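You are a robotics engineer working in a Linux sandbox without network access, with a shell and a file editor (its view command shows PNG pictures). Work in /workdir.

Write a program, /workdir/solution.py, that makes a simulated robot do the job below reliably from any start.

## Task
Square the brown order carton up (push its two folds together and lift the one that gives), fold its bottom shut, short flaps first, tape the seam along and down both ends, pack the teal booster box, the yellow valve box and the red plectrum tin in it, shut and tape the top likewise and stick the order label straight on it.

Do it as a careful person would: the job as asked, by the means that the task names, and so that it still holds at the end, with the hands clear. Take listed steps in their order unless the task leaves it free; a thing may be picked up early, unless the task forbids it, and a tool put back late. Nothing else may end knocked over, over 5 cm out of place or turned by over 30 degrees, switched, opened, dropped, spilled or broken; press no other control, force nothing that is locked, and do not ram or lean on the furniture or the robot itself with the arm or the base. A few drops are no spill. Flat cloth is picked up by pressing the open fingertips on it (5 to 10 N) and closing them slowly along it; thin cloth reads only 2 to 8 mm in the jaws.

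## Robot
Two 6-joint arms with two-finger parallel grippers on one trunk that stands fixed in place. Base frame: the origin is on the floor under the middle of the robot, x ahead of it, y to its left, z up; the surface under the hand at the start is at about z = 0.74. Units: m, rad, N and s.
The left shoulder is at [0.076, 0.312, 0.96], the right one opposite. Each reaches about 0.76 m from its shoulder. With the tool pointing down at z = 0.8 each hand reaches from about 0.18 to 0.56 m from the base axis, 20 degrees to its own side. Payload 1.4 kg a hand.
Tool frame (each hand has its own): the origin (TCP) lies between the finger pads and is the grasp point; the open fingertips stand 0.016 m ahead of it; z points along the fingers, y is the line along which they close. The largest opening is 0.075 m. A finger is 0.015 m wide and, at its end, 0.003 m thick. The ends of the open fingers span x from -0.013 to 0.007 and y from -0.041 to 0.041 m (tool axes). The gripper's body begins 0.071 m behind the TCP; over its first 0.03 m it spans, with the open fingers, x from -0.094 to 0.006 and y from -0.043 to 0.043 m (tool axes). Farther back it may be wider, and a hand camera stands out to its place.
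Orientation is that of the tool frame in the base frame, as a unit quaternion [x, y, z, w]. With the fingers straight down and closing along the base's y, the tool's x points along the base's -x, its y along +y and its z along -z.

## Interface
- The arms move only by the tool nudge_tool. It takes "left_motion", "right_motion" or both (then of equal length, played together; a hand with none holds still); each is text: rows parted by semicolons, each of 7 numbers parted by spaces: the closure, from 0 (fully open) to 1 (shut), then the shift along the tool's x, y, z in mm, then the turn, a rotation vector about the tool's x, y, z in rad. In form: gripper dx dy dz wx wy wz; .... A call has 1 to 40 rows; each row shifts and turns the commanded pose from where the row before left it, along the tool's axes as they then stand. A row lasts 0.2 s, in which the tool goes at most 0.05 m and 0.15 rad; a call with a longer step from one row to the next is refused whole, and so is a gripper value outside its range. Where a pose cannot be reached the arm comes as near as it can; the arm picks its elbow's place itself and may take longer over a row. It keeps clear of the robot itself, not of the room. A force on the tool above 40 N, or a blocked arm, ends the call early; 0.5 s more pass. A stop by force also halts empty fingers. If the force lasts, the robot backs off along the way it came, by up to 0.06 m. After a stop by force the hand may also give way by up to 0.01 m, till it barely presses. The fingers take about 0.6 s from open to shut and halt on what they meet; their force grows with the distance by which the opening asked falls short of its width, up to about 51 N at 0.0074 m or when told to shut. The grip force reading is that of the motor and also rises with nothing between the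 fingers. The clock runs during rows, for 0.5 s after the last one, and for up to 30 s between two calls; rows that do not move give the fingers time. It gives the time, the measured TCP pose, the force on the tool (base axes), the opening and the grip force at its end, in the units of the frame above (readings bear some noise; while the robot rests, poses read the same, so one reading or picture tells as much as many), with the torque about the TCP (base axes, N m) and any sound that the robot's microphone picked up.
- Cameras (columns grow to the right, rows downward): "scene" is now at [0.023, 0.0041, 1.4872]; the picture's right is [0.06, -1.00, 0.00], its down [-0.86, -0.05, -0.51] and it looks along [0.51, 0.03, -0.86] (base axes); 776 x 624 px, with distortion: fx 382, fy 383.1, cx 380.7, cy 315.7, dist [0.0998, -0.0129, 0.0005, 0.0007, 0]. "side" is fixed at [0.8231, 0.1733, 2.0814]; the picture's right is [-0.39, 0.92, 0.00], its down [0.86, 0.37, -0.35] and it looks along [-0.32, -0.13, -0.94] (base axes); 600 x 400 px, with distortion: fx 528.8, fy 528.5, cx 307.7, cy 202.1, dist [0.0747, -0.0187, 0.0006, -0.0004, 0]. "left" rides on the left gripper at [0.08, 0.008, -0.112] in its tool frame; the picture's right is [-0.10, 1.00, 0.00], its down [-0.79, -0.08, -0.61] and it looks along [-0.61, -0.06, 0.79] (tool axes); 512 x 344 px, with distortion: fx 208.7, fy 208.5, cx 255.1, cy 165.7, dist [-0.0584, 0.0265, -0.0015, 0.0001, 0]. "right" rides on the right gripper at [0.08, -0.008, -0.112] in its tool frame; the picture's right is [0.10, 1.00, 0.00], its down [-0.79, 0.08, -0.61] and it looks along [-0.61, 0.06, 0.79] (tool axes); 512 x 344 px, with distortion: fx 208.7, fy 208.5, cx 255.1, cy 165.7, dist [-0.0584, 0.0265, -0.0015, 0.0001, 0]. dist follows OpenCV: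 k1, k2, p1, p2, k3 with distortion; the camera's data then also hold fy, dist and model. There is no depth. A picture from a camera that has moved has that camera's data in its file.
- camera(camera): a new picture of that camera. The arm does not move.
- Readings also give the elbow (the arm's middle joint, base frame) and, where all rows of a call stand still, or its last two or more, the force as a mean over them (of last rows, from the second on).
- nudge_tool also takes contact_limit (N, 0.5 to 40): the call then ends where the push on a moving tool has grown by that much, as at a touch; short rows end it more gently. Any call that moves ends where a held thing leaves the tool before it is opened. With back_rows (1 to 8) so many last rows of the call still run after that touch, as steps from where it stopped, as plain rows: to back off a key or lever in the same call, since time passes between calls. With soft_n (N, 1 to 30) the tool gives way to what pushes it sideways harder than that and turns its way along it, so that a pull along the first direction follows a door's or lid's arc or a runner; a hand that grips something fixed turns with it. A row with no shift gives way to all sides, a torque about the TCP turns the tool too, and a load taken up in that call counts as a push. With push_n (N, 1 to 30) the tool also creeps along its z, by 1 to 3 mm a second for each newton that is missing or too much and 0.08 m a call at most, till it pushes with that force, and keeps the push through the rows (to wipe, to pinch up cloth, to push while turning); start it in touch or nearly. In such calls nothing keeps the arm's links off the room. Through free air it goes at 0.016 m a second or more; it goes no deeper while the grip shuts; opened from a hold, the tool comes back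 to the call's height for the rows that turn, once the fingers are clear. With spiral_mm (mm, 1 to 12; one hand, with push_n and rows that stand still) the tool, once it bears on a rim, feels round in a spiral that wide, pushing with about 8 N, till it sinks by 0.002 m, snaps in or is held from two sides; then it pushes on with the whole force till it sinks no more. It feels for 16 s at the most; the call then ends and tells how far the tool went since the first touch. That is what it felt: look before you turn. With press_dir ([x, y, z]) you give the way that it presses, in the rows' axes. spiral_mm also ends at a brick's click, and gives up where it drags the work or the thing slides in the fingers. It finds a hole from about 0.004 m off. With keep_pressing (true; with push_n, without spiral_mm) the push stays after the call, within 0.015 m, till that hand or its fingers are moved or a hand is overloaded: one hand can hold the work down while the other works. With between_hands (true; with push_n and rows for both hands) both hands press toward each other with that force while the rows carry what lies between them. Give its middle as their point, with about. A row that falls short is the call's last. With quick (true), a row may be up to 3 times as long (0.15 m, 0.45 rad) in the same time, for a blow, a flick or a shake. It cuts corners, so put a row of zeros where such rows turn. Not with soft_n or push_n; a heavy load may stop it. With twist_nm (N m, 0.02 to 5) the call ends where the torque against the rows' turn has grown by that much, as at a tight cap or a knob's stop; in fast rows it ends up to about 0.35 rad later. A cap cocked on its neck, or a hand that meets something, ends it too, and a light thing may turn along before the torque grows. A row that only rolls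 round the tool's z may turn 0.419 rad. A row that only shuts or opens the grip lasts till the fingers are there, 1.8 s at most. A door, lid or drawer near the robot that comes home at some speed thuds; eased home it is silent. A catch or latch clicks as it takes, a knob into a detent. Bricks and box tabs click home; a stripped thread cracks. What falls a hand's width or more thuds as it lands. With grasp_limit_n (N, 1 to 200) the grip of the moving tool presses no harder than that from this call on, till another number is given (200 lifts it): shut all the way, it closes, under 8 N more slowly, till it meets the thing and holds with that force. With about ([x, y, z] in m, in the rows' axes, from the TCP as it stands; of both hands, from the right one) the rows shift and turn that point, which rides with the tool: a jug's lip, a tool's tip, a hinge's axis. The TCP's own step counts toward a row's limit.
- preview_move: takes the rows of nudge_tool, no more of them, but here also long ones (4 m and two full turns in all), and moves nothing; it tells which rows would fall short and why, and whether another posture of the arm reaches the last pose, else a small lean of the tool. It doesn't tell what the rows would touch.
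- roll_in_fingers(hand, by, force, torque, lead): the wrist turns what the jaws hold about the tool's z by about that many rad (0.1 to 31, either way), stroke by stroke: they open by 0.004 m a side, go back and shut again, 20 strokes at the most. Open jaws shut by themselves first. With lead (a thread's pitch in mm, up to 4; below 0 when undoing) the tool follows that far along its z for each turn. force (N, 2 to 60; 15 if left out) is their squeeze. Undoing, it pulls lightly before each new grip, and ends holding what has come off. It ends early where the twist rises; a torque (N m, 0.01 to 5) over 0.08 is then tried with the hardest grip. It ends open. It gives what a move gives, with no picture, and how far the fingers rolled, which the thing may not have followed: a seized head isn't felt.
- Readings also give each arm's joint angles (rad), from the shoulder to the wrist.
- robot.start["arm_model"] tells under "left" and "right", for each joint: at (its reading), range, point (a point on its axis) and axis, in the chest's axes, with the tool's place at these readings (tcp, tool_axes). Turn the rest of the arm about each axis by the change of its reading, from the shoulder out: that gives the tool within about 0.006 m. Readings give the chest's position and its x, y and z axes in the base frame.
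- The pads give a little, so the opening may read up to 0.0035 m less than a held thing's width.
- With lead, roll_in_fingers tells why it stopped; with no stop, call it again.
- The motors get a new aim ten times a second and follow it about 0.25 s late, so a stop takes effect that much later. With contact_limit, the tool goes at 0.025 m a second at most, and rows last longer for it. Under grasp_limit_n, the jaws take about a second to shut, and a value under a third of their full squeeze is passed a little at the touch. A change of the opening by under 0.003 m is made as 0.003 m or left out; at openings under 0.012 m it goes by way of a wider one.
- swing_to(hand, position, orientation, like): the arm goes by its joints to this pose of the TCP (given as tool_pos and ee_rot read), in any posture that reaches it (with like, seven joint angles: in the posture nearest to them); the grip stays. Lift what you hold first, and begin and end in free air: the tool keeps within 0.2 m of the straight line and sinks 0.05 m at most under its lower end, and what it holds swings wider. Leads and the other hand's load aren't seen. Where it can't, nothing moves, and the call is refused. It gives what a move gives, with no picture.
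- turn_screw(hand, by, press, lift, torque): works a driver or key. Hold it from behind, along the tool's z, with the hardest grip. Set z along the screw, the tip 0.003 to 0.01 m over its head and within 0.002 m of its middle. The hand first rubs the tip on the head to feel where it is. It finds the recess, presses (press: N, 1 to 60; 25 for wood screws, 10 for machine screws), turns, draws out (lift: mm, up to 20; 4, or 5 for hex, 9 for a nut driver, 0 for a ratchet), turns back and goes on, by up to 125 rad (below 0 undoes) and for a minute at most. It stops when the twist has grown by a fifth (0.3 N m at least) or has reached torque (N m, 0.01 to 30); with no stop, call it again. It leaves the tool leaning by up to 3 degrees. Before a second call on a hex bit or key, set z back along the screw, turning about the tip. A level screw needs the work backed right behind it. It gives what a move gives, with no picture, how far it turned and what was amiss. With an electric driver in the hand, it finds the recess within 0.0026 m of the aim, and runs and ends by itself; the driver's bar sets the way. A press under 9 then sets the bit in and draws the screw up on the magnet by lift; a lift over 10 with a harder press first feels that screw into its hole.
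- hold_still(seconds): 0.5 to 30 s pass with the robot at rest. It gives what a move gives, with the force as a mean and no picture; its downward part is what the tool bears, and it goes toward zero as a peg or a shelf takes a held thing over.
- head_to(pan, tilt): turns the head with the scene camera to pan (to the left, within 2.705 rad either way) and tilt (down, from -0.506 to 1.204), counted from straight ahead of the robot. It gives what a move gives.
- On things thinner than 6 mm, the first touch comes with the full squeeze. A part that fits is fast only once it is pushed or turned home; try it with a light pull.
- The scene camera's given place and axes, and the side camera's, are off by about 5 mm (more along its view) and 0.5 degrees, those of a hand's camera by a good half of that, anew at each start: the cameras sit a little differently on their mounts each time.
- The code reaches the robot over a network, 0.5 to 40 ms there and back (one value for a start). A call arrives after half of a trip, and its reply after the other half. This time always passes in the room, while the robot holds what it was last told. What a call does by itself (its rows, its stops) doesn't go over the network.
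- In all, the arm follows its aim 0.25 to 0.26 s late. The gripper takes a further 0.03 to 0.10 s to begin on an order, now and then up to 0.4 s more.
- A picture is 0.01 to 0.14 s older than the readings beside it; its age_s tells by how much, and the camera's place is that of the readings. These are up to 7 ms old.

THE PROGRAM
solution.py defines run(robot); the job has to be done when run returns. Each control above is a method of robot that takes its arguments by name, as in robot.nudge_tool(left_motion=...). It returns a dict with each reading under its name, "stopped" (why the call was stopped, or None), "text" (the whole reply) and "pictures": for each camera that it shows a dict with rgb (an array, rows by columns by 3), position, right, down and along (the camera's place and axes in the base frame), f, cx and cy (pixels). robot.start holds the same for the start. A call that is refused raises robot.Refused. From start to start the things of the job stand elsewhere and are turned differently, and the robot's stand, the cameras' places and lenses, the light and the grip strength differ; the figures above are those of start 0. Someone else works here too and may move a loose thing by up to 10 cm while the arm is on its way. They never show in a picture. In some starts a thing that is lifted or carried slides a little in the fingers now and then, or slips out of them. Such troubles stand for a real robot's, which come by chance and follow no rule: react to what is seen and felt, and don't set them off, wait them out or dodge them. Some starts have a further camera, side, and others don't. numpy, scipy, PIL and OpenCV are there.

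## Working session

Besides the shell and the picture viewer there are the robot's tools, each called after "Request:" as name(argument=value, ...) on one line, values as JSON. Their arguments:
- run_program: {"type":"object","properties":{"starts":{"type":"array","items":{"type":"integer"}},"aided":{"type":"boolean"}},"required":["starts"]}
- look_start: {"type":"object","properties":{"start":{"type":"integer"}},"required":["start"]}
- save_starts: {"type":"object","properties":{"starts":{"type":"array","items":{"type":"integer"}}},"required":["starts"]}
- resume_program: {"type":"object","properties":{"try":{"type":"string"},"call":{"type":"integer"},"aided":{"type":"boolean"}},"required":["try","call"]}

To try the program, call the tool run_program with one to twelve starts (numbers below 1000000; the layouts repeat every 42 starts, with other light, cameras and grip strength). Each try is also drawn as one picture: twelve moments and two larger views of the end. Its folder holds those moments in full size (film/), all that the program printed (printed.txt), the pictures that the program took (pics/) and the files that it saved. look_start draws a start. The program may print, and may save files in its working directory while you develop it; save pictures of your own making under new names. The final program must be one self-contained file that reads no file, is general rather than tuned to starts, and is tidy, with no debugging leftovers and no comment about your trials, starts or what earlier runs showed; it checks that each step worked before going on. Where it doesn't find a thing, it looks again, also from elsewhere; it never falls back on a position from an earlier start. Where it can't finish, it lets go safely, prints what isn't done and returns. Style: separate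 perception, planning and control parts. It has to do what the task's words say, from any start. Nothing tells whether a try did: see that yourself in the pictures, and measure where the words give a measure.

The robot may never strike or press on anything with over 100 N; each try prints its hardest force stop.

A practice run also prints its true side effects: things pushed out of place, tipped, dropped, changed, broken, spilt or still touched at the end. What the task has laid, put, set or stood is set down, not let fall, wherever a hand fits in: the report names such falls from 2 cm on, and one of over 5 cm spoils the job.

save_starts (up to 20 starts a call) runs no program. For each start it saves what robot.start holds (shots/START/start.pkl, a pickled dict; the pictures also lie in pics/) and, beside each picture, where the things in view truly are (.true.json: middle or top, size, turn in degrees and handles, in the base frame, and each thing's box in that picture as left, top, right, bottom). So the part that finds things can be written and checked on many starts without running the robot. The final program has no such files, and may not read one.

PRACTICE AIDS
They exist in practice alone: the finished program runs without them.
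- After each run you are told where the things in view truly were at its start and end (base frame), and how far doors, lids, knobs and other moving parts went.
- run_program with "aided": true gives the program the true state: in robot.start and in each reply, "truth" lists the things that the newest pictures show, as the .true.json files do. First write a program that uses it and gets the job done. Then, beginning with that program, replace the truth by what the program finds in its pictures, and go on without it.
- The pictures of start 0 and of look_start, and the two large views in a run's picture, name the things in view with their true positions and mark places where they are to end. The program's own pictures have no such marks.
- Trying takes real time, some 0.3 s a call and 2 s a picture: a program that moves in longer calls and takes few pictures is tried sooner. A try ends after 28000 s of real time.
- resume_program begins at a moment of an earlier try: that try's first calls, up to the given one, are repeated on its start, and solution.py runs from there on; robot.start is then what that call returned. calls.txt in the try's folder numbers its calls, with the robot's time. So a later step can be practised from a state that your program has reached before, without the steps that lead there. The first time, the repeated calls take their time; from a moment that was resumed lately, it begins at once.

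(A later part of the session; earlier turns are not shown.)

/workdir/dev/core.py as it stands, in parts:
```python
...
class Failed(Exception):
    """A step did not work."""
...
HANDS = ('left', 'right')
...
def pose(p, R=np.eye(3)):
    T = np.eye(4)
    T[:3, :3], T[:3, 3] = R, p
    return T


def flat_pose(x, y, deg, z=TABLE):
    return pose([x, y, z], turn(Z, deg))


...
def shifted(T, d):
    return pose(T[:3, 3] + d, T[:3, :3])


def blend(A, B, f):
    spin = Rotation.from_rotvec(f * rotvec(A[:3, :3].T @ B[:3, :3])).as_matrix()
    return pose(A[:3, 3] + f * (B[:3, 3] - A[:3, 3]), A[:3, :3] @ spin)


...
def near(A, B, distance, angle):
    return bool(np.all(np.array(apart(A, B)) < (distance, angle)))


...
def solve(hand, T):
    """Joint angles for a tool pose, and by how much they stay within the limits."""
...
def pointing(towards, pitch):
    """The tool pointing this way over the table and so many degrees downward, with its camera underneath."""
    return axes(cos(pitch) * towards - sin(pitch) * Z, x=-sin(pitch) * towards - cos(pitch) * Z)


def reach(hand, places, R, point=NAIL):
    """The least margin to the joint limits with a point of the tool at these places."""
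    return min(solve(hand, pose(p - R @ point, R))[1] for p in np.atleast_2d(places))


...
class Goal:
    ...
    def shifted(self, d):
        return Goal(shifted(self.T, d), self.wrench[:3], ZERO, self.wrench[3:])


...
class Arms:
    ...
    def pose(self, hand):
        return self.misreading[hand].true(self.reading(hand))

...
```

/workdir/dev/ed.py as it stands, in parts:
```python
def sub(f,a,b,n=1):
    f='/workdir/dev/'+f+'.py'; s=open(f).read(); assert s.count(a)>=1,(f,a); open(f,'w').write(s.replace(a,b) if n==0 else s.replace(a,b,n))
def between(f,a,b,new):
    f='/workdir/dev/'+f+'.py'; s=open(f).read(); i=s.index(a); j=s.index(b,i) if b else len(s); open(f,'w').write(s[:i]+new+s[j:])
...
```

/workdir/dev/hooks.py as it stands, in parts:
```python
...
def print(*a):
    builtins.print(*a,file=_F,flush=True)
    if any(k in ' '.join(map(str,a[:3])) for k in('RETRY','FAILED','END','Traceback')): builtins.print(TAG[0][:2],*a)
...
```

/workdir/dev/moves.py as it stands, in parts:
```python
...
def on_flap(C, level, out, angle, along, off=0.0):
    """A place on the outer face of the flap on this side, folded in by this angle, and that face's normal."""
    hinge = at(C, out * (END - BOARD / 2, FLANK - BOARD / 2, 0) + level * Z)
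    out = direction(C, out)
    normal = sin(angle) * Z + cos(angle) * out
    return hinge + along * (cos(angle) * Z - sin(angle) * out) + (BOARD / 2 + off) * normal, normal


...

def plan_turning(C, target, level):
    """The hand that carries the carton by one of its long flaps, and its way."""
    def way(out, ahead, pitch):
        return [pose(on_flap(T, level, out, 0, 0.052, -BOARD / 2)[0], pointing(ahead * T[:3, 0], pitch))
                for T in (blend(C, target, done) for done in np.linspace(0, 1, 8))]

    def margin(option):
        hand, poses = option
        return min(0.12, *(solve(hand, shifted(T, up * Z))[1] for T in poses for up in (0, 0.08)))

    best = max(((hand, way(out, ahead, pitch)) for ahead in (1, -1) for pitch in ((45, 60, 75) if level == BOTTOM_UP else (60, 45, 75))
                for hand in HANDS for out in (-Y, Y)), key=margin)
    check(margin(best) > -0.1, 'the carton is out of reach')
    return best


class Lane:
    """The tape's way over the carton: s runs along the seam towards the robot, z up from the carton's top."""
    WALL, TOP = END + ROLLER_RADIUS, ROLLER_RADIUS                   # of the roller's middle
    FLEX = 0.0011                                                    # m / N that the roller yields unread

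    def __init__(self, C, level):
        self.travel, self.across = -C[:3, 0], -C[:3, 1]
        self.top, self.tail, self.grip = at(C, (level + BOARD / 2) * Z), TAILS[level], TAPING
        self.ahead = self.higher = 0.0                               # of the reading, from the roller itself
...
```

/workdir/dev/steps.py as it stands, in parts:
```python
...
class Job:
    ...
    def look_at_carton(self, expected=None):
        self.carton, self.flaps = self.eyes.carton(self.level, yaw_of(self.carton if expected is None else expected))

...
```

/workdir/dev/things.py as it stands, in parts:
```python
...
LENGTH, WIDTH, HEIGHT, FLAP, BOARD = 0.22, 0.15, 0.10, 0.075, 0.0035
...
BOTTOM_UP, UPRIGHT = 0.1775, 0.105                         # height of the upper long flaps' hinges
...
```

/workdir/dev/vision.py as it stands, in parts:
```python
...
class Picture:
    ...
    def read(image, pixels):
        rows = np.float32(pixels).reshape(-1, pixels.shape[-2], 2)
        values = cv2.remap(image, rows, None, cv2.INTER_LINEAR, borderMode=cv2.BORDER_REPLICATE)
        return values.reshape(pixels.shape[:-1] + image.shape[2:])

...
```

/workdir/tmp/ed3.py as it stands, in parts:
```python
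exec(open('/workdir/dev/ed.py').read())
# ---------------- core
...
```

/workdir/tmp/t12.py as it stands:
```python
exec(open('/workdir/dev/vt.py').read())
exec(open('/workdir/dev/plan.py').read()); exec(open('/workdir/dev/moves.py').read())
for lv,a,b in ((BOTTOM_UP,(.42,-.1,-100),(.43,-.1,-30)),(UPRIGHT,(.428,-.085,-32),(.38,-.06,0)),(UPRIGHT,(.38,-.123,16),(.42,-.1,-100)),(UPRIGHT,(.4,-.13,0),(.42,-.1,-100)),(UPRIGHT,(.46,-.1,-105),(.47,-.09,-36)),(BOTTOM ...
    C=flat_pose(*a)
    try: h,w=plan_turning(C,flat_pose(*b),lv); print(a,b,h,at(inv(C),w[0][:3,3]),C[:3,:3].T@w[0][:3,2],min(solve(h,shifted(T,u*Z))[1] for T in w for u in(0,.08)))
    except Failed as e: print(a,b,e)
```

```bash
cd /workdir; sed -n 330,600p dev/steps.py; cat dev/hooks.py
```

```text
        seen = self.eyes.gun_at_hand(self.gun)
        arms.move(right=[shifted(seen @ grip, 0.04 * Z), seen @ grip], step=0.02, rest=1)
        arms.jaws(right=0, rest=2)
        say('width', arms.width('right'))
        check(0.018 < arms.width('right') < 0.028, 'the hand missed the tape gun')
        self.gun_grip, arms.load['right'] = grip, (GUN_WEIGHT, at(inv(grip), GUN_BALANCE))

    def lay_gun(self, target):
        arms, tool = self.arms, target @ self.gun_grip
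        arms.move(right=shifted(tool, 0.025 * Z), step=0.02, spin=0.08)
        arms.move(right=tool, step=0.008)
        self.gun, self.gun_grip, arms.load['right'] = target, None, NO_LOAD
        arms.move(right=tool, rest=1)
        arms.jaws(right=0.06)
        arms.shift(right=0.1 * Z)
        self.withdraw('right')
        self.gun = self.eyes.gun()

    def move_gun(self, target):
        self.take_gun(plan_carrying(self.room, self.gun, target))
        self.arms.move(right=shifted(self.arms.goal['right'].T, 0.025 * Z), step=0.015)
        self.lay_gun(target)

    def park_gun(self):
        self.arms.swing(right=shifted(self.parking @ self.gun_grip, self.level * Z), step=0.025)
        self.lay_gun(self.parking)

    def put_gun_back(self):
        self.gun = self.eyes.gun()
        self.move_gun(self.gun_home)
        check(near(self.gun, self.gun_home, 0.03, 15), 'the tape gun is not back in its place')

    def roll(self, lane, *stages):
        """Moves the roller on, steers it back towards the seam, and tells its s and z."""
        self.arms.move(right=[lane.gun(*stage) for stage in stages], step=0.008, spin=0.05, rest=1)
        s, z, aside = lane.roller(self.arms.pose('right'))
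        lane.drift = np.clip(lane.drift + 0.5 * aside, -0.015, 0.015)
        gpeek('%.3f %.3f' % stages[-1][:2], lane)
        check(abs(s - stages[-1][0]) < 0.04, 'the tape gun is stuck')
        return s, z

    def tape_far_end(self, lane):
        """Up the wall and over the rim. The roller must not leave the card for long, so it feels its way over."""
        start = 0.009 - lane.tail                                    # the roller sinks as it is pressed on
        lane.sag = start - self.roll(lane, (-lane.WALL - 0.025, 0.0, 3), (-lane.WALL - 0.025, start, 3))[1]
        s, _ = self.roll(lane, (-lane.WALL - 0.015, start, 3), (-lane.WALL, start, 2, 2), (-lane.WALL, start, 2, 6))
        lane.ahead, lane.sag = s + lane.WALL - 6 * lane.FLEX, 0.0
        say('ahead', lane.ahead)
        self.roll(lane, (-lane.WALL, 0.02 - lane.tail, 2, 6, 1))
        self.arms.sounds.clear()
        self.roll(lane, (-lane.WALL, -0.014, 2, 5, 1))
        for z in np.arange(-0.004, 0.045, 0.003):
            s, height = self.roll(lane, (-lane.WALL + np.clip(0.6 * z, 0, 0.01), z, 2, 1.6))
            if s > -END + 0.007:
                break
        s = min(s, -END + 0.009)
        self.roll(lane, (s + 0.002, height, 3, 0.4, -3), (s + 0.012, lane.TOP, 4, 0, -5))
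        self.roll(lane, (-0.035, lane.TOP, 8, 0, -6))

    def feel_top(self, lane):
        """The gun is not quite where it is read. Touching the carton beside the seam tells its height."""
        self.arms.move(right=[lane.gun(-0.085, z, 3, 0, up, 0.06) for z, up in ((0.04, 0), (0.022, 0))], step=0.015)
        self.arms.move(right=lane.gun(-0.085, lane.TOP - 0.006, 3, 0, -4, 0.06), step=0.006, rest=2)
        gpeek('top', lane)
        lane.higher = lane.roller(self.arms.pose('right'))[1] - lane.TOP
        say('higher', lane.higher)
        self.arms.move(right=[lane.gun(-0.085, 0.04, 3, aside=0.06), lane.gun(-0.15, 0.04, 3)], step=0.015, rest=2)

    def sight_gun(self, lane, shape, z):
        """With the roller's height known, the head sees where the gun is. That changes as it leans."""
        tool = self.arms.pose('right')
        lane.grip = inv(self.eyes.held_gun(tool @ inv(lane.grip), shape, lane.place(0, z)[2])) @ tool
        lane.ahead = lane.higher = 0.0

    def tape_near_end(self, lane):
        """Over the rim, leaning so that the blade stays clear, and down the wall."""
        self.roll(lane, (0.005, lane.TOP, 24, 0, -6))
        self.roll(lane, (0.035, lane.TOP, 38, 0, -6))
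        self.roll(lane, (0.06, lane.TOP, 48, 0, -6))
        with contextlib.suppress(Failed):
            self.sight_gun(lane, TAPE_ROLL, lane.TOP - 0.002)
        self.roll(lane, (0.075, lane.TOP, 49, 0, -6))
        _, z = self.roll(lane, (0.09, lane.TOP, 49, 0, -5))
        lane.higher += z - lane.TOP + 2 * lane.FLEX
        for ahead in np.arange(0.1, END + 0.04, 0.005):
            s, z = self.roll(lane, (ahead, lane.TOP, 50, 0, -4))
            if z < 0:
                break
        lane.ahead += s - lane.WALL
        self.roll(lane, (lane.WALL, -0.005, 53, -1, -1.5), (lane.WALL, -0.012, 54, -4.5, -1))
        lane.sag = -0.03 - self.roll(lane, (lane.WALL, -0.03, 54, -5.5, -1))[1]
        self.roll(lane, (lane.WALL, -lane.tail - 0.004, 54, -5.5, -1))

    def cut_tape(self, lane):
        """Raising the gun brings its blade against the tape."""
        self.arms.sounds.clear()
        for lean in (44, 37, 30, 22):
            self.roll(lane, (lane.WALL, -lane.tail - 0.003, lean, -4))
            if 'snap' in self.arms.sounds:
                break
        self.arms.move(right=lane.gun(lane.WALL + 0.025, -lane.tail, 32), step=0.012)

    def tape(self):
        arms, self.gun = self.arms, self.eyes.gun()
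        if not near(self.gun, self.parking, 0.015, 7):
            self.move_gun(self.parking)
        self.slide_carton(self.spot, 0.022, 4)
        self.take_gun(TAPING)
        lane = Lane(self.carton, self.level)
        arms.move(right=shifted(arms.goal['right'].T, (self.level + 0.03) * Z), step=0.02)
        arms.opening['left'] = 0.065
        self.approach_carton(left=lane.over_both_flaps(0.08), right=lane.gun(-0.16, 0.03, 20, aside=0.12), step=0.025)
        arms.move(left=[lane.over_both_flaps(0.035, 4), lane.over_both_flaps(0.015, 10), lane.over_both_flaps(0, 16)], step=0.008)
        self.feel_top(lane)
        self.sight_gun(lane, GUN, lane.roller(arms.pose('right'))[1])
        self.tape_far_end(lane)
        taken = 'rip' in arms.sounds
        arms.move(left=[lane.over_both_flaps(0, 8), lane.over_both_flaps(0.015), lane.over_both_flaps(0.025, aside=-0.03)], step=0.01)
        arms.opening['left'] = 0
        arms.move(left=[lane.over_both_flaps(0.03, aside=-0.11), lane.beside_the_tape(0.03)])
        arms.move(left=[lane.beside_the_tape(0.005), lane.beside_the_tape(0, 18)], step=0.01)
        self.tape_near_end(lane)
        whole = taken and 'snap' not in arms.sounds
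        self.cut_tape(lane)
        arms.move(left=[lane.beside_the_tape(0), lane.beside_the_tape(0.04), lane.beside_the_tape(0.07).shifted(-0.08 * lane.across)], step=0.02)
        self.withdraw('left')
        arms.move(right=[lane.gun(lane.WALL + 0.025, 0.05, 25), lane.gun(-0.03, 0.06, 25, aside=0.13)], step=0.02)
        self.park_gun()
        self.look_at_carton()
        check(whole, 'the tape tore')
        check(self.eyes.seam_is_taped(self.carton, self.level), 'the tape does not cover the seam')

    # ---------------------------------------------------------------- turning over and packing
    def turn_over(self):
        arms = self.arms
        self.carton, quarters = self.eyes.overturning_carton(yaw_of(self.carton))
        if quarters == 0:
            self.slide_carton(self.spot, 0.035, 10)
        if quarters != 2:
            plan = Flip(self.carton, quarters)
            arms.opening.update(left=0, right=0)
            self.approach_carton(**plan.clear(plan.middle[0]))
            arms.both([plan.walls(off=0.04)], step=0.02)
            self.feel_walls(plan)
            arms.both([plan.walls(off=0.008), plan.clasp(*plan.stages[0], off=0.008)], step=0.01)
            for stage in plan.stages:
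                arms.both([plan.clasp(*stage, 4.5)], step=0.008, rest=1)
                flpeek(stage, plan)
            arms.both([plan.clasp(*plan.stages[-1], off=0.025)], step=0.012)
            arms.both([plan.clear(0)])
            self.withdraw()
            self.carton, quarters = self.eyes.overturning_carton(yaw_of(self.carton))
            check(quarters == 2, 'the carton did not swing right round')
        self.level = UPRIGHT
        self.look_at_carton()

    def plan_item(self, name):
        """Makes room for the left hand beside the item. None if the item is no longer outside the carton."""
        self.look_at_carton()
        try:
            item = self.eyes.item(name, self.gun, *[self.carton] * (name in self.lifted))
        except Failed:
            if name in self.lifted:
                return None
            raise
        self.turn_carton(plan_packing(self.crowded_room(), name, item, self.carton).C, 0.012, 5)
        return plan_packing(self.room, name, self.eyes.item(name, self.gun), self.carton, movable=False)

    def pack(self, name):
        arms, plan = self.arms, self.plan_item(name)
        if plan is None:
            return
        arms.opening['left'] = min(JAWS, plan.size[1] + 0.028)
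        arms.swing(left=plan.raised(Room.FURNITURE + 0.03))
        arms.move(left=shifted(plan.pick, 0.06 * Z), step=0.02, rest=1)
        plan.item = self.eyes.item_at_hand(name, plan.item)
        way = plan.way_in()
        arms.move(left=[shifted(plan.pick, 0.035 * Z), plan.pick], step=0.012, rest=1)
        arms.jaws(left=0, rest=2)
        width = arms.width('left')
        say(name, 'width', width, 'tilt', plan.tilt, plan.manner, arms.miss('left'))
        check(abs(width - plan.size[1:]).min() < 0.007, 'the hand missed the ' + name)
        self.lifted.add(name)
        arms.load['left'] = (1.0, plan.held[:3, 3])
        try:
            arms.move(left=shifted(plan.pick, 0.06 * Z), step=0.015)
            arms.move(left=plan.raised(way[0][2, 3]))
            self.approach_carton(left=way[0])
            arms.move(left=way[1:3], step=0.02)
            arms.move(left=way[3:], step=0.01, rest=1)
            peek('down')
        except Failed:
            if arms.width('left') > width - 0.01:
                self.take_back(plan, way[0][2, 3])
            raise
        finally:
            arms.load['left'] = NO_LOAD
        arms.jaws(left=width + 0.012, rest=2)
        arms.move(left=way[-2:1:-1], step=0.02, rest=1)
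        inside = self.eyes.item_is_inside(name, self.carton)
        ipeek()
        arms.move(left=way[1::-1], step=0.02)
        self.withdraw('left')
        check(inside, 'the %s is not in the carton' % name)

    def take_back(self, plan, height):
        """Sets the held item down where it came from."""
        T = self.arms.pose('left')
        self.arms.move(left=shifted(T, (height - T[2, 3]) * Z), step=0.02)
        self.arms.swing(left=plan.raised(height))
        self.arms.move(left=[shifted(plan.pick, 0.05 * Z), plan.pick], step=0.015)

    # ---------------------------------------------------------------- the label
    def stick_label(self):
        arms, label = self.arms, self.eyes.label()
        self.look_at_carton()
        plan = plan_labelling(self.crowded_room(), label, self.carton)
        say('plan', plan.C[:2, 3], yaw_of(plan.C), plan.roll, plan.swivel, plan.cost())
        for _ in range(2):
            if not near(self.carton, plan.C, 0.012, 4):
                top = UPRIGHT + BOARD / 2
                self.drag(plan.C, {'left': np.array([-0.07, 0.05, top]), 'right': np.array([0.05, -0.05, top])}, 2.5, 7)
                self.look_at_carton(plan.C)
        plan.C, way = self.carton, plan.way_to_pinch()
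        arms.opening.update(left=0, right=0.04)
        arms.swing(right=way[0])
        arms.move(right=way[1], step=0.012, rest=1)
        plan.label = pose(self.eyes.label_at_hand(label)[:3, 3], label[:3, :3])
        arms.strive(right=plan.pinch(), within=0.002, rounds=2)
        arms.jaws(right=0, rest=2)
        peek('pinch')
        say('width', arms.width('right'))
        arms.move(right=[plan.pinch(*stage) for stage in plan.PEEL], step=0.006)
        arms.relax()
        check(self.eyes.label_is_gone(plan.label), 'the hand missed the label')
        arms.swing(right=plan.lay(42, 0.04), step=0.02)
        ipeek('right')
        ipeek('scene')
        arms.move(right=[plan.lay(slope) for slope in (42, 30, 18, 8, 4)], step=0.006, rest=1)
        arms.swing(left=plan.press(0.01, up=0.05))
        arms.move(left=[plan.press(0.01, up=0.01), plan.press(0.01, 6)], step=0.01, rest=1)
        arms.jaws(right=0.012, rest=2)
        arms.move(right=plan.lay(4, 0.012, 0.04), step=0.005)
        arms.move(right=plan.lay(4, 0.08, 0.06))
        self.withdraw('right')
        arms.move(left=[plan.press(along, 5) for along in (0.05, -0.055)], step=0.012, rest=1)
        arms.move(left=[plan.press(-0.055), plan.press(-0.055, up=0.07)])
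        self.withdraw()
        ipeek('scene')
        self.look_at_carton()
        check(abs(yaw_of(self.eyes.label_on(self.carton))) < 10, 'the label is not straight')

import pickle, time, traceback
np.set_printoptions(precision=3, suppress=True, linewidth=200)
import builtins
_F=open('detail.txt','w')
def print(*a):
    builtins.print(*a,file=_F,flush=True)
    if any(k in ' '.join(map(str,a[:3])) for k in('RETRY','FAILED','END','Traceback')): builtins.print(TAG[0][:2],*a)
LOG=[]; TAG=['']; JOB=[None]
def _logged(f):
    def g(s,*a,**k):
        if f.__name__=='_play':
            for h,p in a[0].items():
                m=min(p,key=lambda g:solve(h,g.T)[1]); q,v=solve(h,m.T)
                if v<0: print('  ! reach',h,round(v,3),q,'t',s.state['t'])
        try: return f(s,*a,**k)
        finally:
            extra=s.state['stopped'] or s.state['text'].split('t: ')[0]
            if extra: print('  !',s.state['t'],extra[:200])
            LOG.append(dict(t=s.state['t'],step=TAG[0],goal={h:(g.T,g.wrench) for h,g in s.goal.items()},aim=dict(s.aim),state={k:v for k,v in s.state.items() if k not in('pictures','truth')}))
    return g
Arms._play=_logged(Arms._play); Arms.wait=_logged(Arms.wait)
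_sw=Arms._swing_by_robot
def _sw2(s,h,T): print('  ! swing_to',h,s.state['t'],apart(s.pose(h),T)); _sw(s,h,T)
Arms._swing_by_robot=_sw2
def truth(rep):
    T={t['name'].replace('brown order carton','C'):t for t in rep.get('truth',[])}
    KNOWN.update({k:v['now'] for k,v in T.items() if 'now' in v})
    return T
KNOWN={}; NOTES=[]; SEEN=[{}]; WHAT=[('',())]
def note(*a): NOTES.extend(round(float(v),3) if np.ndim(v)==0 else v for v in a)
def _shot(s,cam):
    r=s.robot.camera(camera=cam); SEEN[0]=truth(r)
    LOG.append(dict(t=s.arms.state['t'],tag=TAG[0],what=WHAT[0][0],args=WHAT[0][1],cam=cam,mount=s.mounts[cam],misread={h:(m.angles,m.shift) for h,m in s.arms.misreading.items()},truth=SEEN[0],known=dict(KNOWN),shot=dict(r['pictures'][cam],rgb=cv2.imencode('.png',np.asarray(r['pictures'][cam]['rgb'],np.uint8))[1]),state={k:v for k,v in s.arms.state.items() if k not in('pictures','text','truth')}))
    return r['pictures'][cam]
Eyes._shot=_shot
def mm(v): return (np.array(v)*1000).round().astype(int)
def _report(name,a,r):
    T=SEEN[0]; c=T.get('C'); g=T.get('red tape gun'); out=[]
    if name=='tube':
        out=[mm(r[0][:2,3]),round(yaw_of(r[0])),'a',round(r[1])]
        if c: out+=['err',mm(r[0][:2,3]-c['centre'][:2]),round(yaw_of(r[0])-c['yaw'],1),KNOWN.get('C left wall')]
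    elif name=='carton':
        out=[mm(r[0][:2,3]),round(yaw_of(r[0])),*[int(v) for d in r[1].values() for v in d.values()]]
        if c: p=at(inv(r[0]),c['centre']); out+=['err',mm([p[0],abs(p[1])-.0768]),round(wrap(yaw_of(r[0])-c['yaw'],180),1),c['tilt'],flapstr(T)]
    elif name in('gun','gun_at_hand'):
        out=[mm(r[:3,3]),round(yaw_of(r))]
        if g: out+=['err',mm(r[:3,3]-g['handles'][0][:3]),round(wrap(yaw_of(r)-g['yaw']))]
    elif name=='held_gun':
        out=[mm(at(r,ROLLER)-at(a[0],ROLLER))]
        if g: out+=['err',mm(at(r,ROLLER)-at(true_gun(g,r),ROLLER))]
    elif name in('item','item_at_hand','label','label_at_hand'):
        t=T.get(a[0] if name[0]=='i' else 'order label'); out=[mm(r[:3,3]),round(yaw_of(r))]
        if t: out+=['err',mm(r[:3,3]-t['centre']),round(wrap(yaw_of(r)-t['yaw']-90*(name[0]=='l'),180))]
    elif name=='overturning_carton': out=[mm(r[0][:2,3]),round(yaw_of(r[0])),r[1],JOB[0].eyes.last.support]
    elif name=='label_on': out=[mm(r[:2,3]),round(yaw_of(r),1)]
    elif name=='room': out=[r.edge,r.left,r.right]
    elif name=='misreading': out=[a[0]]
    elif name=='carton_has_moved' and not r and not(NOTES[0]>.012): return
    else: out=[r]
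    if name in('tube','carton'): out+=['sup',round(JOB[0].eyes.last.support,2)]
    line=' '.join(map(str,out+NOTES))
    if line[:14]!=SEEN[-1].get(name): print('   >',name,JOB[0].arms.state['t'],line)
    SEEN[-1][name]=line[:14]
SEEN.append({})
def _watched(name):
    f=getattr(Eyes,name)
    def g(s,*a):
        WHAT[0]=(name,tuple(x for x in a if isinstance(x,(str,int,float,np.ndarray)))); NOTES.clear()
        try: r=f(s,*a)
        except Failed as e: print('   >',name,'FAILED',e,NOTES); raise
        try: _report(name,a,r)
        except Exception as e: print('   report error',name,repr(e))
        return r
    setattr(Eyes,name,g)
for _n in [n for n in vars(Eyes) if n[0]!='_' and n not in('look','TILT','sight')]: _watched(_n)
def say(*a): print('  ',*[round(float(v),4) if isinstance(v,float) else v for v in a])
def flapstr(T): return ' '.join('%s%s=%.0f'%(k.split()[1][0],k.split()[2][0],v['now']) for k,v in sorted(T.items()) if k.startswith('C ') and 'now' in v and abs(v['now'])>2.5 and k not in('C back wall','C right wall'))
def peek(tag,cam='scene'):
    A=JOB[0].arms; T={}
    if any(p in TAG[0] for p in PEEK): T=truth(A.robot.camera(camera=cam))
    c=T.get('C',{})
    print('  ',tag,A.state['t'],*([c.get('centre'),c.get('yaw'),c.get('tilt'),flapstr(T)] if T else []),'miss',*[(A.miss(h)*1000).round().astype(int) for h in HANDS],'F',*[A.force(h).round().astype(int) for h in HANDS]); return T
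def true_gun(g,G):
    h=np.array(g['handles'][0][:3]); d=np.array(g['centre'])-h
    z=G[:3,2]-unit(d)*(G[:3,2]@unit(d)); R=axes(z,x=d)@turn(Z,-np.degrees(np.arctan2(.017,.094)))
    return pose(h,R)
class Previewing:
    def __init__(s,r): s.r=r
    def __getattr__(s,k): return getattr(s.r,k)
    def preview_move(s,**k):
        r=s.r.preview_move(**k); t=r['text']
        if 'short' in t: print('  PV',JOB[0].arms.state['t'],re.sub(r'row (\d+)(, \d+)*',r'row \1',t)[:130].replace('\n',' | '))
        return r
def gpeek(tag,lane):
    A=JOB[0].arms; F=np.array([lane.travel,lane.across,Z]); G=A.pose('right')@inv(lane.grip); T={}
    if any(p in TAG[0] for p in PEEK): T=truth(A.robot.camera(camera='scene'))
    g=T.get('red tape gun'); c=T.get('C',{}); lam=lambda G:round(np.degrees(np.arctan2(-G[:3,0]@lane.travel,-G[2,0]))); more=[]
    if g:
        Gt=true_gun(g,G); more=['true',(F@(at(Gt,ROLLER)-lane.top)*1000).round().astype(int),lam(Gt)]
    if c: more+=[(F@(np.array(c['centre'])-lane.top)*1000).round().astype(int)[:2],c['yaw']]
    print('  ',tag,A.state['t'],(F@(at(G,ROLLER)-lane.top-lane.ahead*lane.travel-lane.higher*Z)*1000).round().astype(int),lam(G),'F',(F@A.force('right',at(inv(lane.grip),ROLLER))).round(1),'L',(F@A.force('left')).round().astype(int),*more,*re.findall('heard: (.*)',A.state['text']))
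def fpeek(tag,plan):
    A=JOB[0].arms; T={}; I=inv(shifted(plan.C,plan.level*Z))
    if any(p in TAG[0] for p in PEEK):
        T=truth(A.robot.camera(camera='scene'))
    c=T.get('C',{})
    print('  ',tag,A.state['t'],*([(at(I,c['centre'])*1000).round(),c.get('yaw'),c.get('tilt'),flapstr(T)] if T else []),*[x for h in HANDS for x in (h[0].upper(),(at(I,A.tip(h))*1000).round().astype(int),(I[:3,:3]@A.miss(h)*1000).round().astype(int),(I[:3,:3]@A.force(h)).round().astype(int))])
def flpeek(tag,plan):
    A=JOB[0].arms; T={}; I=inv(plan.C)
    if any(p in TAG[0] for p in PEEK): T=truth(A.robot.camera(camera='scene'))
    c=T.get('C'); o=[]
    if c:
        p=at(I,c['centre'])-at(I,A.tip('right')); o=['ang',round(np.degrees(np.arctan2(-p[0],p[2]))%360),'r',round(1000*np.hypot(p[0],p[2])),c['yaw'],c['tilt']]
    print('  ',mm(tag[:2]),A.state['t'],*o,*[x for h in HANDS for x in (h[0].upper(),mm(I[:3,:3]@A.miss(h)),(I[:3,:3]@A.force(h)).round().astype(int))])
def ipeek(cam='left'):
    J=JOB[0]; T=truth(J.arms.robot.camera(camera=cam))
    for k,t in T.items():
        if k.endswith(('box','tin','order label')):
            p=at(inv(J.carton),t['centre'])
            if abs(p[1])<.12: print('     ',k,(p*1000).round(),round(wrap(t['yaw']-yaw_of(J.carton),180)),t['tilt'],t['foot_top_z'])
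def freeze(o):
    if isinstance(o,Goal): return ('#Goal',o.T,o.wrench)
    if isinstance(o,dict): return {k:freeze(v) for k,v in o.items()}
    if isinstance(o,Misreading): return ('#Mis',o.__dict__)
    if isinstance(o,Room): return ('#Room',o.edge,o.clutter.astype(np.float16),o.left,o.right)
    return o
def thaw(o):
    if isinstance(o,dict): return {k:thaw(v) for k,v in o.items()}
    if isinstance(o,tuple) and len(o) and isinstance(o[0],str) and o[0]=='#Goal': return Goal(o[1],o[2][:3],ZERO,o[2][3:])
    if isinstance(o,tuple) and len(o) and isinstance(o[0],str) and o[0]=='#Room': return Room(o[1],o[2].astype(float),o[3],o[4] if len(o)>4 else None)
    if isinstance(o,tuple) and len(o) and isinstance(o[0],str) and o[0]=='#Mis': m=Misreading('left'); m.__dict__.update(o[1]); return m
    return o
SKIP=('robot','state','arms','eyes','last')
def snapshot(job): return pickle.dumps([freeze({k:v for k,v in o.__dict__.items() if k not in SKIP}) for o in (job,job.arms,job.eyes)])
def run(robot):
    job=Job(Previewing(robot)); JOB[0]=job; first=0
    if RESUME:
        _,first,snap=min(RESUME,key=lambda r:abs(r[0]-robot.start['t']))
        for o,d in zip((job,job.arms,job.eyes),pickle.loads(snap)): o.__dict__.update(thaw(d))
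    if RESUME and job.room.right is None: job.room.right=round((job.gun_home[1,3]-.207+.007)/.05)*.05-.007
    if REPLAN:
        job.spot=plan_work_spot(job.room.plus(at(job.gun_home,GUN_OUTLINE))); job.parking=plan_parking(job.room,job.gun_home,job.spot); print('spot',job.spot[:2,3],yaw_of(job.spot),'parking',job.parking[:2,3],yaw_of(job.parking))
    t0=time.time()
    try:
        for i,(name,step) in list(enumerate(job.steps()))[first:LAST+1]:
            if 'experiment' in globals() and i==LAST: TAG[0]='exp'; experiment(job); return
            TAG[0]='%d:%s'%(i,name); print(TAG[0],job.arms.state['t'],'real %.0f'%(time.time()-t0))
            LOG.append(dict(t=job.arms.state['t'],index=i,snap=snapshot(job)))
            job.attempt(step)
        LOG.append(dict(t=job.arms.state['t'],index=i+1,snap=snapshot(job)))
        print('END',job.arms.state['t'],'real %.0f'%(time.time()-t0))
    except Failed as e: print('FAILED',TAG[0],e)
    except Exception: print(traceback.format_exc()[-900:])
    finally: pickle.dump(LOG,open('log.pkl','wb'))
```

```bash
cd /workdir; cat dev/eyes.py; cat dev/mk3.py; python3 tmp/t12.py
```

```text
class Eyes:
    """Takes pictures and finds the things in them."""
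    TILT = 1.13

    def __init__(self, robot, arms):
        self.robot, self.arms = robot, arms
        self.mounts, self.last = dict.fromkeys(('scene', 'side', *HANDS), np.eye(4)), None

    def _shot(self, camera):
        return self.robot.camera(camera=camera)['pictures'][camera]

    def _head(self, pan=0.0, tilt=TILT):
        self.robot.head_to(pan=pan, tilt=tilt)

    def look(self, camera='scene', cover=()):
        arms, shot = self.arms, self._shot(camera)
        if camera in HANDS:
            tool = arms.pose(camera)
            return Picture(shot, self.mounts[camera], hand_cover(tool, arms.width(camera)), tool @ inv(arms.reading(camera)))
        return Picture(shot, self.mounts[camera], [*cover, *(part for h in HANDS for part in arm_cover(h, arms.pose(h), arms.width(h)))])

    def _views(self, cover):
        yield self.look(cover=cover)
        for pan in (0.35, -0.35):
            self._head(pan, 0.95)
            picture = self.look(cover=cover)
            self._head()
            yield picture
        with contextlib.suppress(self.robot.Refused, KeyError):
            yield self.look('side', cover)

    def _find(self, what, finder, cover=()):
        """Looks again, and from elsewhere, for as long as the finder fails."""
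        for picture in self._views(cover):
            with contextlib.suppress(Failed):
                return finder(picture)
        raise Failed('the %s is not to be seen' % what)

    def calibrate_head(self):
        self._head()
        self.mounts['scene'] = find_mount(Picture(self._shot('scene')))

    def sight(self, hand):
        """A hand camera's picture with the pose that it is read to have."""
        reading = self.arms.reading(hand)
        return Picture(self._shot(hand), cover=hand_cover(reading, self.arms.width(hand))), reading

    def misreading(self, hand, sights):
        """From that hand's sights of the carton as it was last found."""
        numbers, mount, support = find_misreading(hand, sights, self.last.shape.placed(self.last.pose))
        note(support, numbers[:6].round(1), (numbers[6:] * 1000).round(), (mount[:3, 3] * 1000).round())
        check(support > 0.55, 'the pictures of the %s hand do not agree' % hand)
        self.mounts[hand] = mount
        return Misreading(hand, numbers)

    def room(self, gun):
        """The tray with the items may stand right at the table's left edge."""
        picture = self.look()
        edge, left = find_table_edge(picture), max(self.item(name, gun)[1, 3] for name in ITEMS) + 0.065
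        return Room(edge, find_clutter(picture, edge), left, find_table_end(picture, edge, gun[1, 3] - 0.07))

    # ---------------------------------------------------------------- the carton
    def _carton(self, finder, yaw):
        def sure(picture):
            found = finder(picture, (yaw - 32, yaw + 33, 8))
            if found.support < 0.62:
                found = best_sighting([found, finder(picture, (yaw - 88, yaw + 89, 8))])
            check(found.support > 0.55, 'no carton fits')
            return found

        self.last = self._find('carton', sure)
        return self.last

    def tube(self):
        """The lying carton's pose, and the angle that it is opened to."""
        found = self._carton(find_tube, -90)
        return found.pose, found.angles

    def carton(self, level, yaw):
        """The standing carton's pose, and the angles of its upper flaps."""
        found = self._carton(lambda picture, yaws: find_carton(picture, level, yaws), yaw)
        return found.pose, {'ends': dict(zip(HANDS, found.angles[:2])), 'flanks': dict(zip(HANDS, found.angles[2:]))}

    def carton_stands(self):
        picture, yaws = self.look(), (-138, -41, 8)
        return find_carton(picture, BOTTOM_UP, yaws, [OPEN]).evidence > find_tube(picture, yaws).evidence

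    def overturning_carton(self, yaw):
        """Its pose, and the quarter turns that it has made: 0, 2, or 1 or -1 on its end. Open at the top it has the
        same outline as bottom up, but shows no tape."""
        def finder(picture, yaws):
            shut = find_carton(picture, BOTTOM_UP, yaws, [SHUT])
            taped = taped_part(picture, shut.pose, along_the_seam(BOTTOM_UP), 0.25) > 0.6
            level = shut._replace(angles=0) if taped else find_carton(picture, UPRIGHT, yaws, [OPEN])._replace(angles=2)
            on_end = find_carton_on_end(picture, yaws)
            note(level.evidence, level.support, on_end.evidence, on_end.support)
            return best_sighting([level, on_end])

        found = self._carton(finder, yaw)
        return found.pose, round(found.angles)

    def carton_has_moved(self):
        """Since it was last found, as far as the arms let it be seen."""
        picture, (T, shape, *_) = self.look(), self.last
        found = picture.search([(card_likeness(picture), shape.surface(0.035))], TABLE, *around(T, 0.11, 30))
        with contextlib.suppress(Failed):
            found = picture.adjust(shape, found, (0.01, 0.01, 0.0005, 0.1, 0.1, 4))
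        note(*apart(found, T), *picture.judge(shape.placed(found)), *picture.judge(shape.placed(T)))
        return not near(found, T, 0.012, 5) and picture.judge(shape.placed(found))[0] > picture.judge(shape.placed(T))[0] + 10

    def seam_is_taped(self, C, level):
        """The head sees the top and the near end."""
        picture = self.look()
        down_the_end = [(-END, level - down) for down in (0.012, 0.02, 0.028)]
        return taped_part(picture, C, along_the_seam(level), 0.2) > 0.9 and taped_part(picture, C, down_the_end, 0.09) > 0.5

    # ---------------------------------------------------------------- the tape gun
    def gun(self):
        return self._find('tape gun', lambda picture: find_gun(picture, (*ANYWHERE, (-180, 180, 10)), FROM_THE_HEAD))

    def gun_at_hand(self, expected):
        return find_gun(self.look('right'), around(expected), FROM_THE_HAND)

    def held_gun(self, expected, shape, level):
        """With its roller at this height."""
        picture, roller = Picture(self._shot('scene'), self.mounts['scene']), pose(at(expected, ROLLER))
        about_roller = inv(roller) @ expected
        roller[2, 3], shape = level, shape.placed(about_roller)
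        found = picture.adjust(shape, roller, (0.006, 0.006, 0.0003, 1, 1, 1), picture.colour('red', 'orange'), (6, 4, 2.5, 1.5, 1, 0.7))
        note(picture.judge(shape.placed(found))[1])
        check(picture.judge(shape.placed(found))[1] > 0.4, 'the tape gun is not held as it should be')
        return found @ about_roller

    # ---------------------------------------------------------------- the items
    def item(self, name, gun, *carton):
        """Outside the carton. The gun is left out too, for its red."""
        cover = [at(gun, corners((-0.07, -0.03, -0.03), (0.19, 0.09, 0.03)))]
        cover += [at(C, corners((-END, -FLANK, 0), (END, FLANK, UPRIGHT + FLAP))) for C in carton]
        return self._find(name, lambda picture: find_item(picture, name, (*ANYWHERE, (-90, 90, 15)), FROM_THE_HEAD), cover)

    def item_at_hand(self, name, expected):
        return find_item(self.look('left'), name, around(expected), FROM_THE_HAND)

    def item_is_inside(self, name, C):
        picture, cell = self.look('left'), 0.005
        floor = at(C, level_grid(np.arange(-0.1, 0.1, cell), np.arange(-0.065, 0.066, cell), 0.035))
        area = (picture.sample(picture.colour(name.split()[0]) * picture.free, floor) > 0).sum() * cell ** 2
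        note(area / ITEMS[name][:2].prod())
        return area > 0.15 * ITEMS[name][:2].prod()

    # ---------------------------------------------------------------- the label
    def label(self):
        return self._find('order label', lambda picture: find_label(picture, (*ANYWHERE, (-70, 71, 10)), FROM_THE_HEAD))

    def label_at_hand(self, expected):
        return find_label(self.look('right'), around(expected, 0.024, 12), FROM_THE_HAND)

    def label_is_gone(self, label):
        picture = self.look('right')
        note(picture.share(picture.colour('white'), at(label, LABEL_SHAPE.surface(0.01))))
        return picture.share(picture.colour('white'), at(label, LABEL_SHAPE.surface(0.01))) < 0

    def label_on(self, C):
        """Its pose in the carton's frame."""
        level = TABLE + UPRIGHT + BOARD / 2
        return inv(C) @ self._find('label on the carton', lambda picture: find_coloured(
            picture, LABEL_SHAPE, LABEL_TOPS[:1], ('white',), level, around(C, 0.07, 45), FROM_THE_HEAD))
"""mk3.py [true] [last=N] [peek=a,b] [from=RUN[_startS]:INDEX] : dev build of solution.py"""
import sys,pickle,glob
o=dict(a.split('=') if '=' in a else (a,1) for a in sys.argv[1:]); extra='RESUME=None\n'
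R=[]
for item in o.get('from','').split(',') if 'from' in o else []:
    run,i=item.split(':'); d=glob.glob('/workdir/runs/%s'%run) or glob.glob('/workdir/runs/%s*'%run); assert len(d)==1,d; d=d[0]
    l=[l for l in pickle.load(open(d+'/log.pkl','rb')) if l.get('index')==int(i)][0]
    calls=[c.split() for c in open(d+'/calls.txt') if c[0].isdigit()]
    c=min([c for c in calls if c[3]!='camera'],key=lambda c:abs(float(c[1])-l['t']))
    R.append((l['t'],int(i),l['snap'])); print('resume',d.split('/')[-1],'call',c[0],c[1],l['t'])
extra='RESUME=%r\n'%R
extra+='REPLAN=%s\n'%('replan' in o)
extra+='PREVIEW=%s\n'%('pv' in o)
extra+='LAST=%s; PEEK=%r\n'%(o.get('last',99),[p for p in o.get('peek','').split(',') if p])
parts=['core','things','vision']+(['eyes_true'] if 'true' in o else ['eyes'])+['plan','moves','steps','hooks']
if 'exp' in o: parts.append(o['exp'])
open('/workdir/solution.py','w').write(''.join(open('/workdir/dev/%s.py'%f).read() for f in parts)+extra)
(0.42, -0.1, -100) (0.43, -0.1, -30) the carton is out of reach
(0.428, -0.085, -32) (0.38, -0.06, 0) left [0.    0.077 0.157] [ 0.5    0.    -0.866] 0.2093257375265836
(0.38, -0.123, 16) (0.42, -0.1, -100) the carton is out of reach
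(0.4, -0.13, 0) (0.42, -0.1, -100) the carton is out of reach
(0.46, -0.1, -105) (0.47, -0.09, -36) left [-0.    -0.077  0.157] [ 0.707 -0.    -0.707] 0.2505889346342341
(0.46, -0.1, -105) (0.47, -0.09, -36) the carton is out of reach
(0.56, -0.1, -105) (0.47, -0.09, -36) the carton is out of reach
(0.33, 0.12, -95) (0.41, 0.03, -26) left [ 0.    -0.077  0.23 ] [ 0.707 -0.    -0.707] 0.29596406634558003
(0.55, 0.05, -30) (0.41, 0.03, -95) left [ 0.    -0.077  0.157] [ 0.707 -0.    -0.707] 0.49294661505744003
(0.44, -0.2, -30) (0.41, -0.1, -95) the carton is out of reach
```

```bash
cd /workdir; cat > tmp/t13.py <<'E'
exec(open('/workdir/dev/vt.py').read())
exec(open('/workdir/dev/plan.py').read()); exec(open('/workdir/dev/moves.py').read())
np.set_printoptions(precision=2,suppress=True,linewidth=200)
for level,a,b in ((BOTTOM_UP,(.42,-.1,-100),(.43,-.1,-30)),(UPRIGHT,(.38,-.123,16),(.42,-.1,-100)),(BOTTOM_UP,(.46,-.1,-105),(.47,-.09,-36)),(UPRIGHT,(.44,-.2,-30),(.41,-.1,-95))):
    C=flat_pose(*a); target=flat_pose(*b); print(level,a,b)
    res=[]
    for hand in HANDS:
      for out in(-Y,Y):
        for ahead in(1,-1):
          for pitch in(25,35,45,60,75,90):
            for along in (0,-.04,.04):
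              w=[pose(on_flap(T, level, out, 0, 0.052, -BOARD / 2)[0]+along*T[:3,0], pointing(ahead * T[:3, 0], pitch)) for T in (blend(C, target, done) for done in np.linspace(0, 1, 8))]
              m=np.array([solve(hand,T)[1] for T in w]); e=[solve(hand,shifted(T,.06*Z))[1] for T in(w[0],w[-1])]
              res.append((min(m.min(),*e),hand,out[1],ahead,pitch,along,m,np.array(e),solve(hand,w[m.argmin()])[0]))
    for r in sorted(res,key=lambda r:-r[0])[:5]: print('  ',round(r[0],2),*r[1:])
E
python3 tmp/t13.py
```

```text
0.1775 (0.42, -0.1, -100) (0.43, -0.1, -30)
   0.63 left -1.0 1 25 0 [0.63 0.81 1.02 1.11 1.14 1.21 1.06 0.88] [0.63 0.66] [ 0.7   0.34  1.79  0.19  0.67 -0.63]
   0.57 left -1.0 1 35 -0.04 [0.72 0.87 1.05 1.14 1.17 1.18 1.02 0.82] [0.71 0.57] [ 0.65  0.32  1.68  0.56  0.76 -0.83]
   0.57 left -1.0 1 25 -0.04 [0.57 0.75 0.97 0.95 0.97 1.03 1.14 1.  ] [0.57 0.88] [ 0.6   0.28  1.85  0.28  0.6  -0.74]
   0.43 left -1.0 1 25 0.04 [0.69 0.87 1.06 1.1  1.03 0.92 0.78 0.62] [0.69 0.43] [1.03 0.65 1.39 0.02 2.03 0.23]
   0.35 left -1.0 1 35 0 [0.77 0.92 1.07 1.06 1.   0.9  0.76 0.58] [0.63 0.35] [1.05 0.59 1.35 0.31 2.   0.32]
0.105 (0.38, -0.123, 16) (0.42, -0.1, -100)
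   0.13 left 1.0 1 25 -0.04 [0.4  0.57 0.81 0.78 0.89 0.99 0.7  0.27] [0.4  0.13] [ 0.48  0.96  1.02  0.59  0.53 -0.93]
   0.08 left 1.0 1 25 0 [0.42 0.64 0.95 0.96 1.07 1.03 0.71 0.21] [0.42 0.08] [ 0.55  1.01  0.95  0.52  0.57 -0.82]
   0.0 left 1.0 1 25 0.04 [0.46 0.7  1.02 1.11 1.12 0.85 0.52 0.13] [0.46 0.  ] [ 0.62  1.08  0.81  0.5   0.61 -0.72]
   -0.01 right 1.0 1 90 0 [ 0.33  0.27  0.22  0.18  0.16  0.18  0.22 -0.01] [ 0.1  -0.01] [0.32 0.75 1.13 1.27 1.57 2.07]
   -0.09 right 1.0 1 90 0.04 [0.2  0.12 0.05 0.04 0.09 0.17 0.25 0.07] [-0.09  0.07] [0.43 1.02 0.64 1.48 1.57 1.01]
0.1775 (0.46, -0.1, -105) (0.47, -0.09, -36)
   0.52 left -1.0 1 25 0 [0.52 0.67 0.85 1.04 1.19 1.14 1.04 0.9 ] [0.52 0.69] [ 0.61  0.51  1.5   0.49  0.55 -0.86]
   0.47 left -1.0 1 25 -0.04 [0.47 0.61 0.79 1.   1.05 1.07 1.14 1.17] [0.47 0.94] [ 0.52  0.49  1.51  0.63  0.5  -1.01]
   0.42 left -1.0 1 25 0.04 [0.57 0.72 0.9  0.94 0.91 0.85 0.75 0.62] [0.48 0.42] [ 0.69  0.55  1.46  0.4   0.6  -0.74]
   0.34 left -1.0 1 35 -0.04 [0.59 0.75 0.9  1.08 1.15 1.11 1.01 0.87] [0.34 0.62] [ 0.57  0.53  1.36  0.84  0.68 -1.06]
   0.3 left -1.0 1 35 0 [0.55 0.73 0.84 0.89 0.88 0.83 0.73 0.6 ] [0.3  0.37] [ 0.66  0.56  1.32  0.76  0.71 -0.94]
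0.105 (0.44, -0.2, -30) (0.41, -0.1, -95)
   0.43 left -1.0 1 25 -0.04 [0.55 0.89 1.15 1.07 0.96 0.9  0.88 0.67] [0.43 0.67] [ 1.19  0.85  1.33 -0.07  2.17  0.32]
   0.39 left 1.0 1 25 -0.04 [1.17 1.12 1.11 1.15 1.03 0.85 0.68 0.53] [1.05 0.39] [ 0.49  0.82  1.3   0.32  0.58 -0.78]
   0.3 left 1.0 1 25 0 [0.9  0.96 0.97 0.93 0.86 0.75 0.61 0.44] [0.77 0.3 ] [ 0.56  0.88  1.21  0.28  0.63 -0.69]
   0.19 left -1.0 1 25 0 [0.31 0.61 0.88 1.12 1.11 1.06 0.93 0.73] [0.19 0.73] [1.14 0.99 1.07 0.04 2.13 0.29]
   0.19 left 1.0 1 25 0.04 [0.61 0.65 0.66 0.63 0.59 0.52 0.43 0.32] [0.49 0.19] [ 0.63  0.96  1.08  0.28  0.68 -0.61]
```

```bash
cd /workdir; python3 - <<'E'
exec(open('/workdir/dev/ed.py').read())
between('moves','def plan_turning(','class Lane:','''def plan_turning(C, target, level):
    """The hand that carries the carton by one of its long flaps, and its way: all of it, or as much as a hand can reach."""
    def way(part, out, ahead, pitch):
        back = 0.025 * ahead * (pitch < 40)                          # keeps the hand's camera clear of the corner
        return [pose(on_flap(T, level, out, 0, 0.052, -BOARD / 2)[0] - back * T[:3, 0], pointing(ahead * T[:3, 0], pitch))
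                for T in (blend(C, target, done) for done in np.linspace(0, part, 8))]

    def margin(option):
        hand, poses = option
        return min(0.1, *(solve(hand, T)[1] for T in [*poses, shifted(poses[0], 0.07 * Z), shifted(poses[-1], 0.07 * Z)]))

    for part in (1, 0.6, 0.3):
        best = max(((hand, way(part, out, ahead, pitch)) for ahead in (1, -1)
                    for pitch in ((45, 35, 60, 75) if level == BOTTOM_UP else (60, 45, 35, 75))
                    for hand in HANDS for out in (-Y, Y)), key=margin)
        if margin(best) > 0:
            return best
    raise Failed('the carton is out of reach')


''')
sub('steps',"""        self.look_at_carton()
        for _ in range(3):
            if near(self.carton, target, *within):
                return
            small =""","""        self.look_at_carton()
        for _ in range(4):
            if near(self.carton, target, *within):
                return
            small =""")
E
cat dev/ed.py; grep -n "def plan_turning" -A22 dev/moves.py | tail -5; sed -i 's/min(solve(h,shifted(T,u\*Z))\[1\] for T in w for u in(0,.08)))/min(solve(h,T)[1] for T in w), bearing(w[-1][:3,2]))/' tmp/t12.py; python3 tmp/t12.py
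```

```text
def sub(f,a,b,n=1):
    f='/workdir/dev/'+f+'.py'; s=open(f).read(); assert s.count(a)>=1,(f,a); open(f,'w').write(s.replace(a,b) if n==0 else s.replace(a,b,n))
def between(f,a,b,new):
    f='/workdir/dev/'+f+'.py'; s=open(f).read(); i=s.index(a); j=s.index(b,i) if b else len(s); open(f,'w').write(s[:i]+new+s[j:])
def add(f,new): open('/workdir/dev/'+f+'.py','a').write(new)
211-
212-
213-class Lane:
214-    """The tape's way over the carton: s runs along the seam towards the robot, z up from the carton's top."""
215-    WALL, TOP = END + ROLLER_RADIUS, ROLLER_RADIUS                   # of the roller's middle
(0.42, -0.1, -100) (0.43, -0.1, -30) left [-0.025 -0.077  0.23 ] [ 0.819  0.    -0.574] 0.7336448855850044 -29.999999999999986
(0.428, -0.085, -32) (0.38, -0.06, 0) left [0.    0.077 0.157] [ 0.5    0.    -0.866] 0.4929524270890853 -9.139430017763685e-16
(0.38, -0.123, 16) (0.42, -0.1, -100) right [ 0.    -0.077  0.157] [ 0.5   -0.    -0.866] 0.5085323761546403 -53.59999999999999
(0.4, -0.13, 0) (0.42, -0.1, -100) right [ 0.    -0.077  0.157] [ 0.5    0.    -0.866] 0.3744862561419038 -59.99999999999999
(0.46, -0.1, -105) (0.47, -0.09, -36) left [-0.    -0.077  0.157] [ 0.707 -0.    -0.707] 0.4974766456291713 -35.999999999999986
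(0.46, -0.1, -105) (0.47, -0.09, -36) left [-0.025 -0.077  0.23 ] [ 0.819  0.    -0.574] 0.5798857157825963 -35.999999999999986
(0.56, -0.1, -105) (0.47, -0.09, -36) right [-0.    -0.077  0.23 ] [-0.707  0.    -0.707] 0.3489675306420923 95.70000000000002
(0.33, 0.12, -95) (0.41, 0.03, -26) left [ 0.    -0.077  0.23 ] [ 0.707 -0.    -0.707] 0.609752263670891 -26.000000000000004
(0.55, 0.05, -30) (0.41, 0.03, -95) left [ 0.    -0.077  0.157] [ 0.707 -0.    -0.707] 0.7560388487006673 -95.0
(0.44, -0.2, -30) (0.41, -0.1, -95) left [-0.025  0.077  0.157] [ 0.819 -0.    -0.574] 0.29972379982348324 -95.0
```

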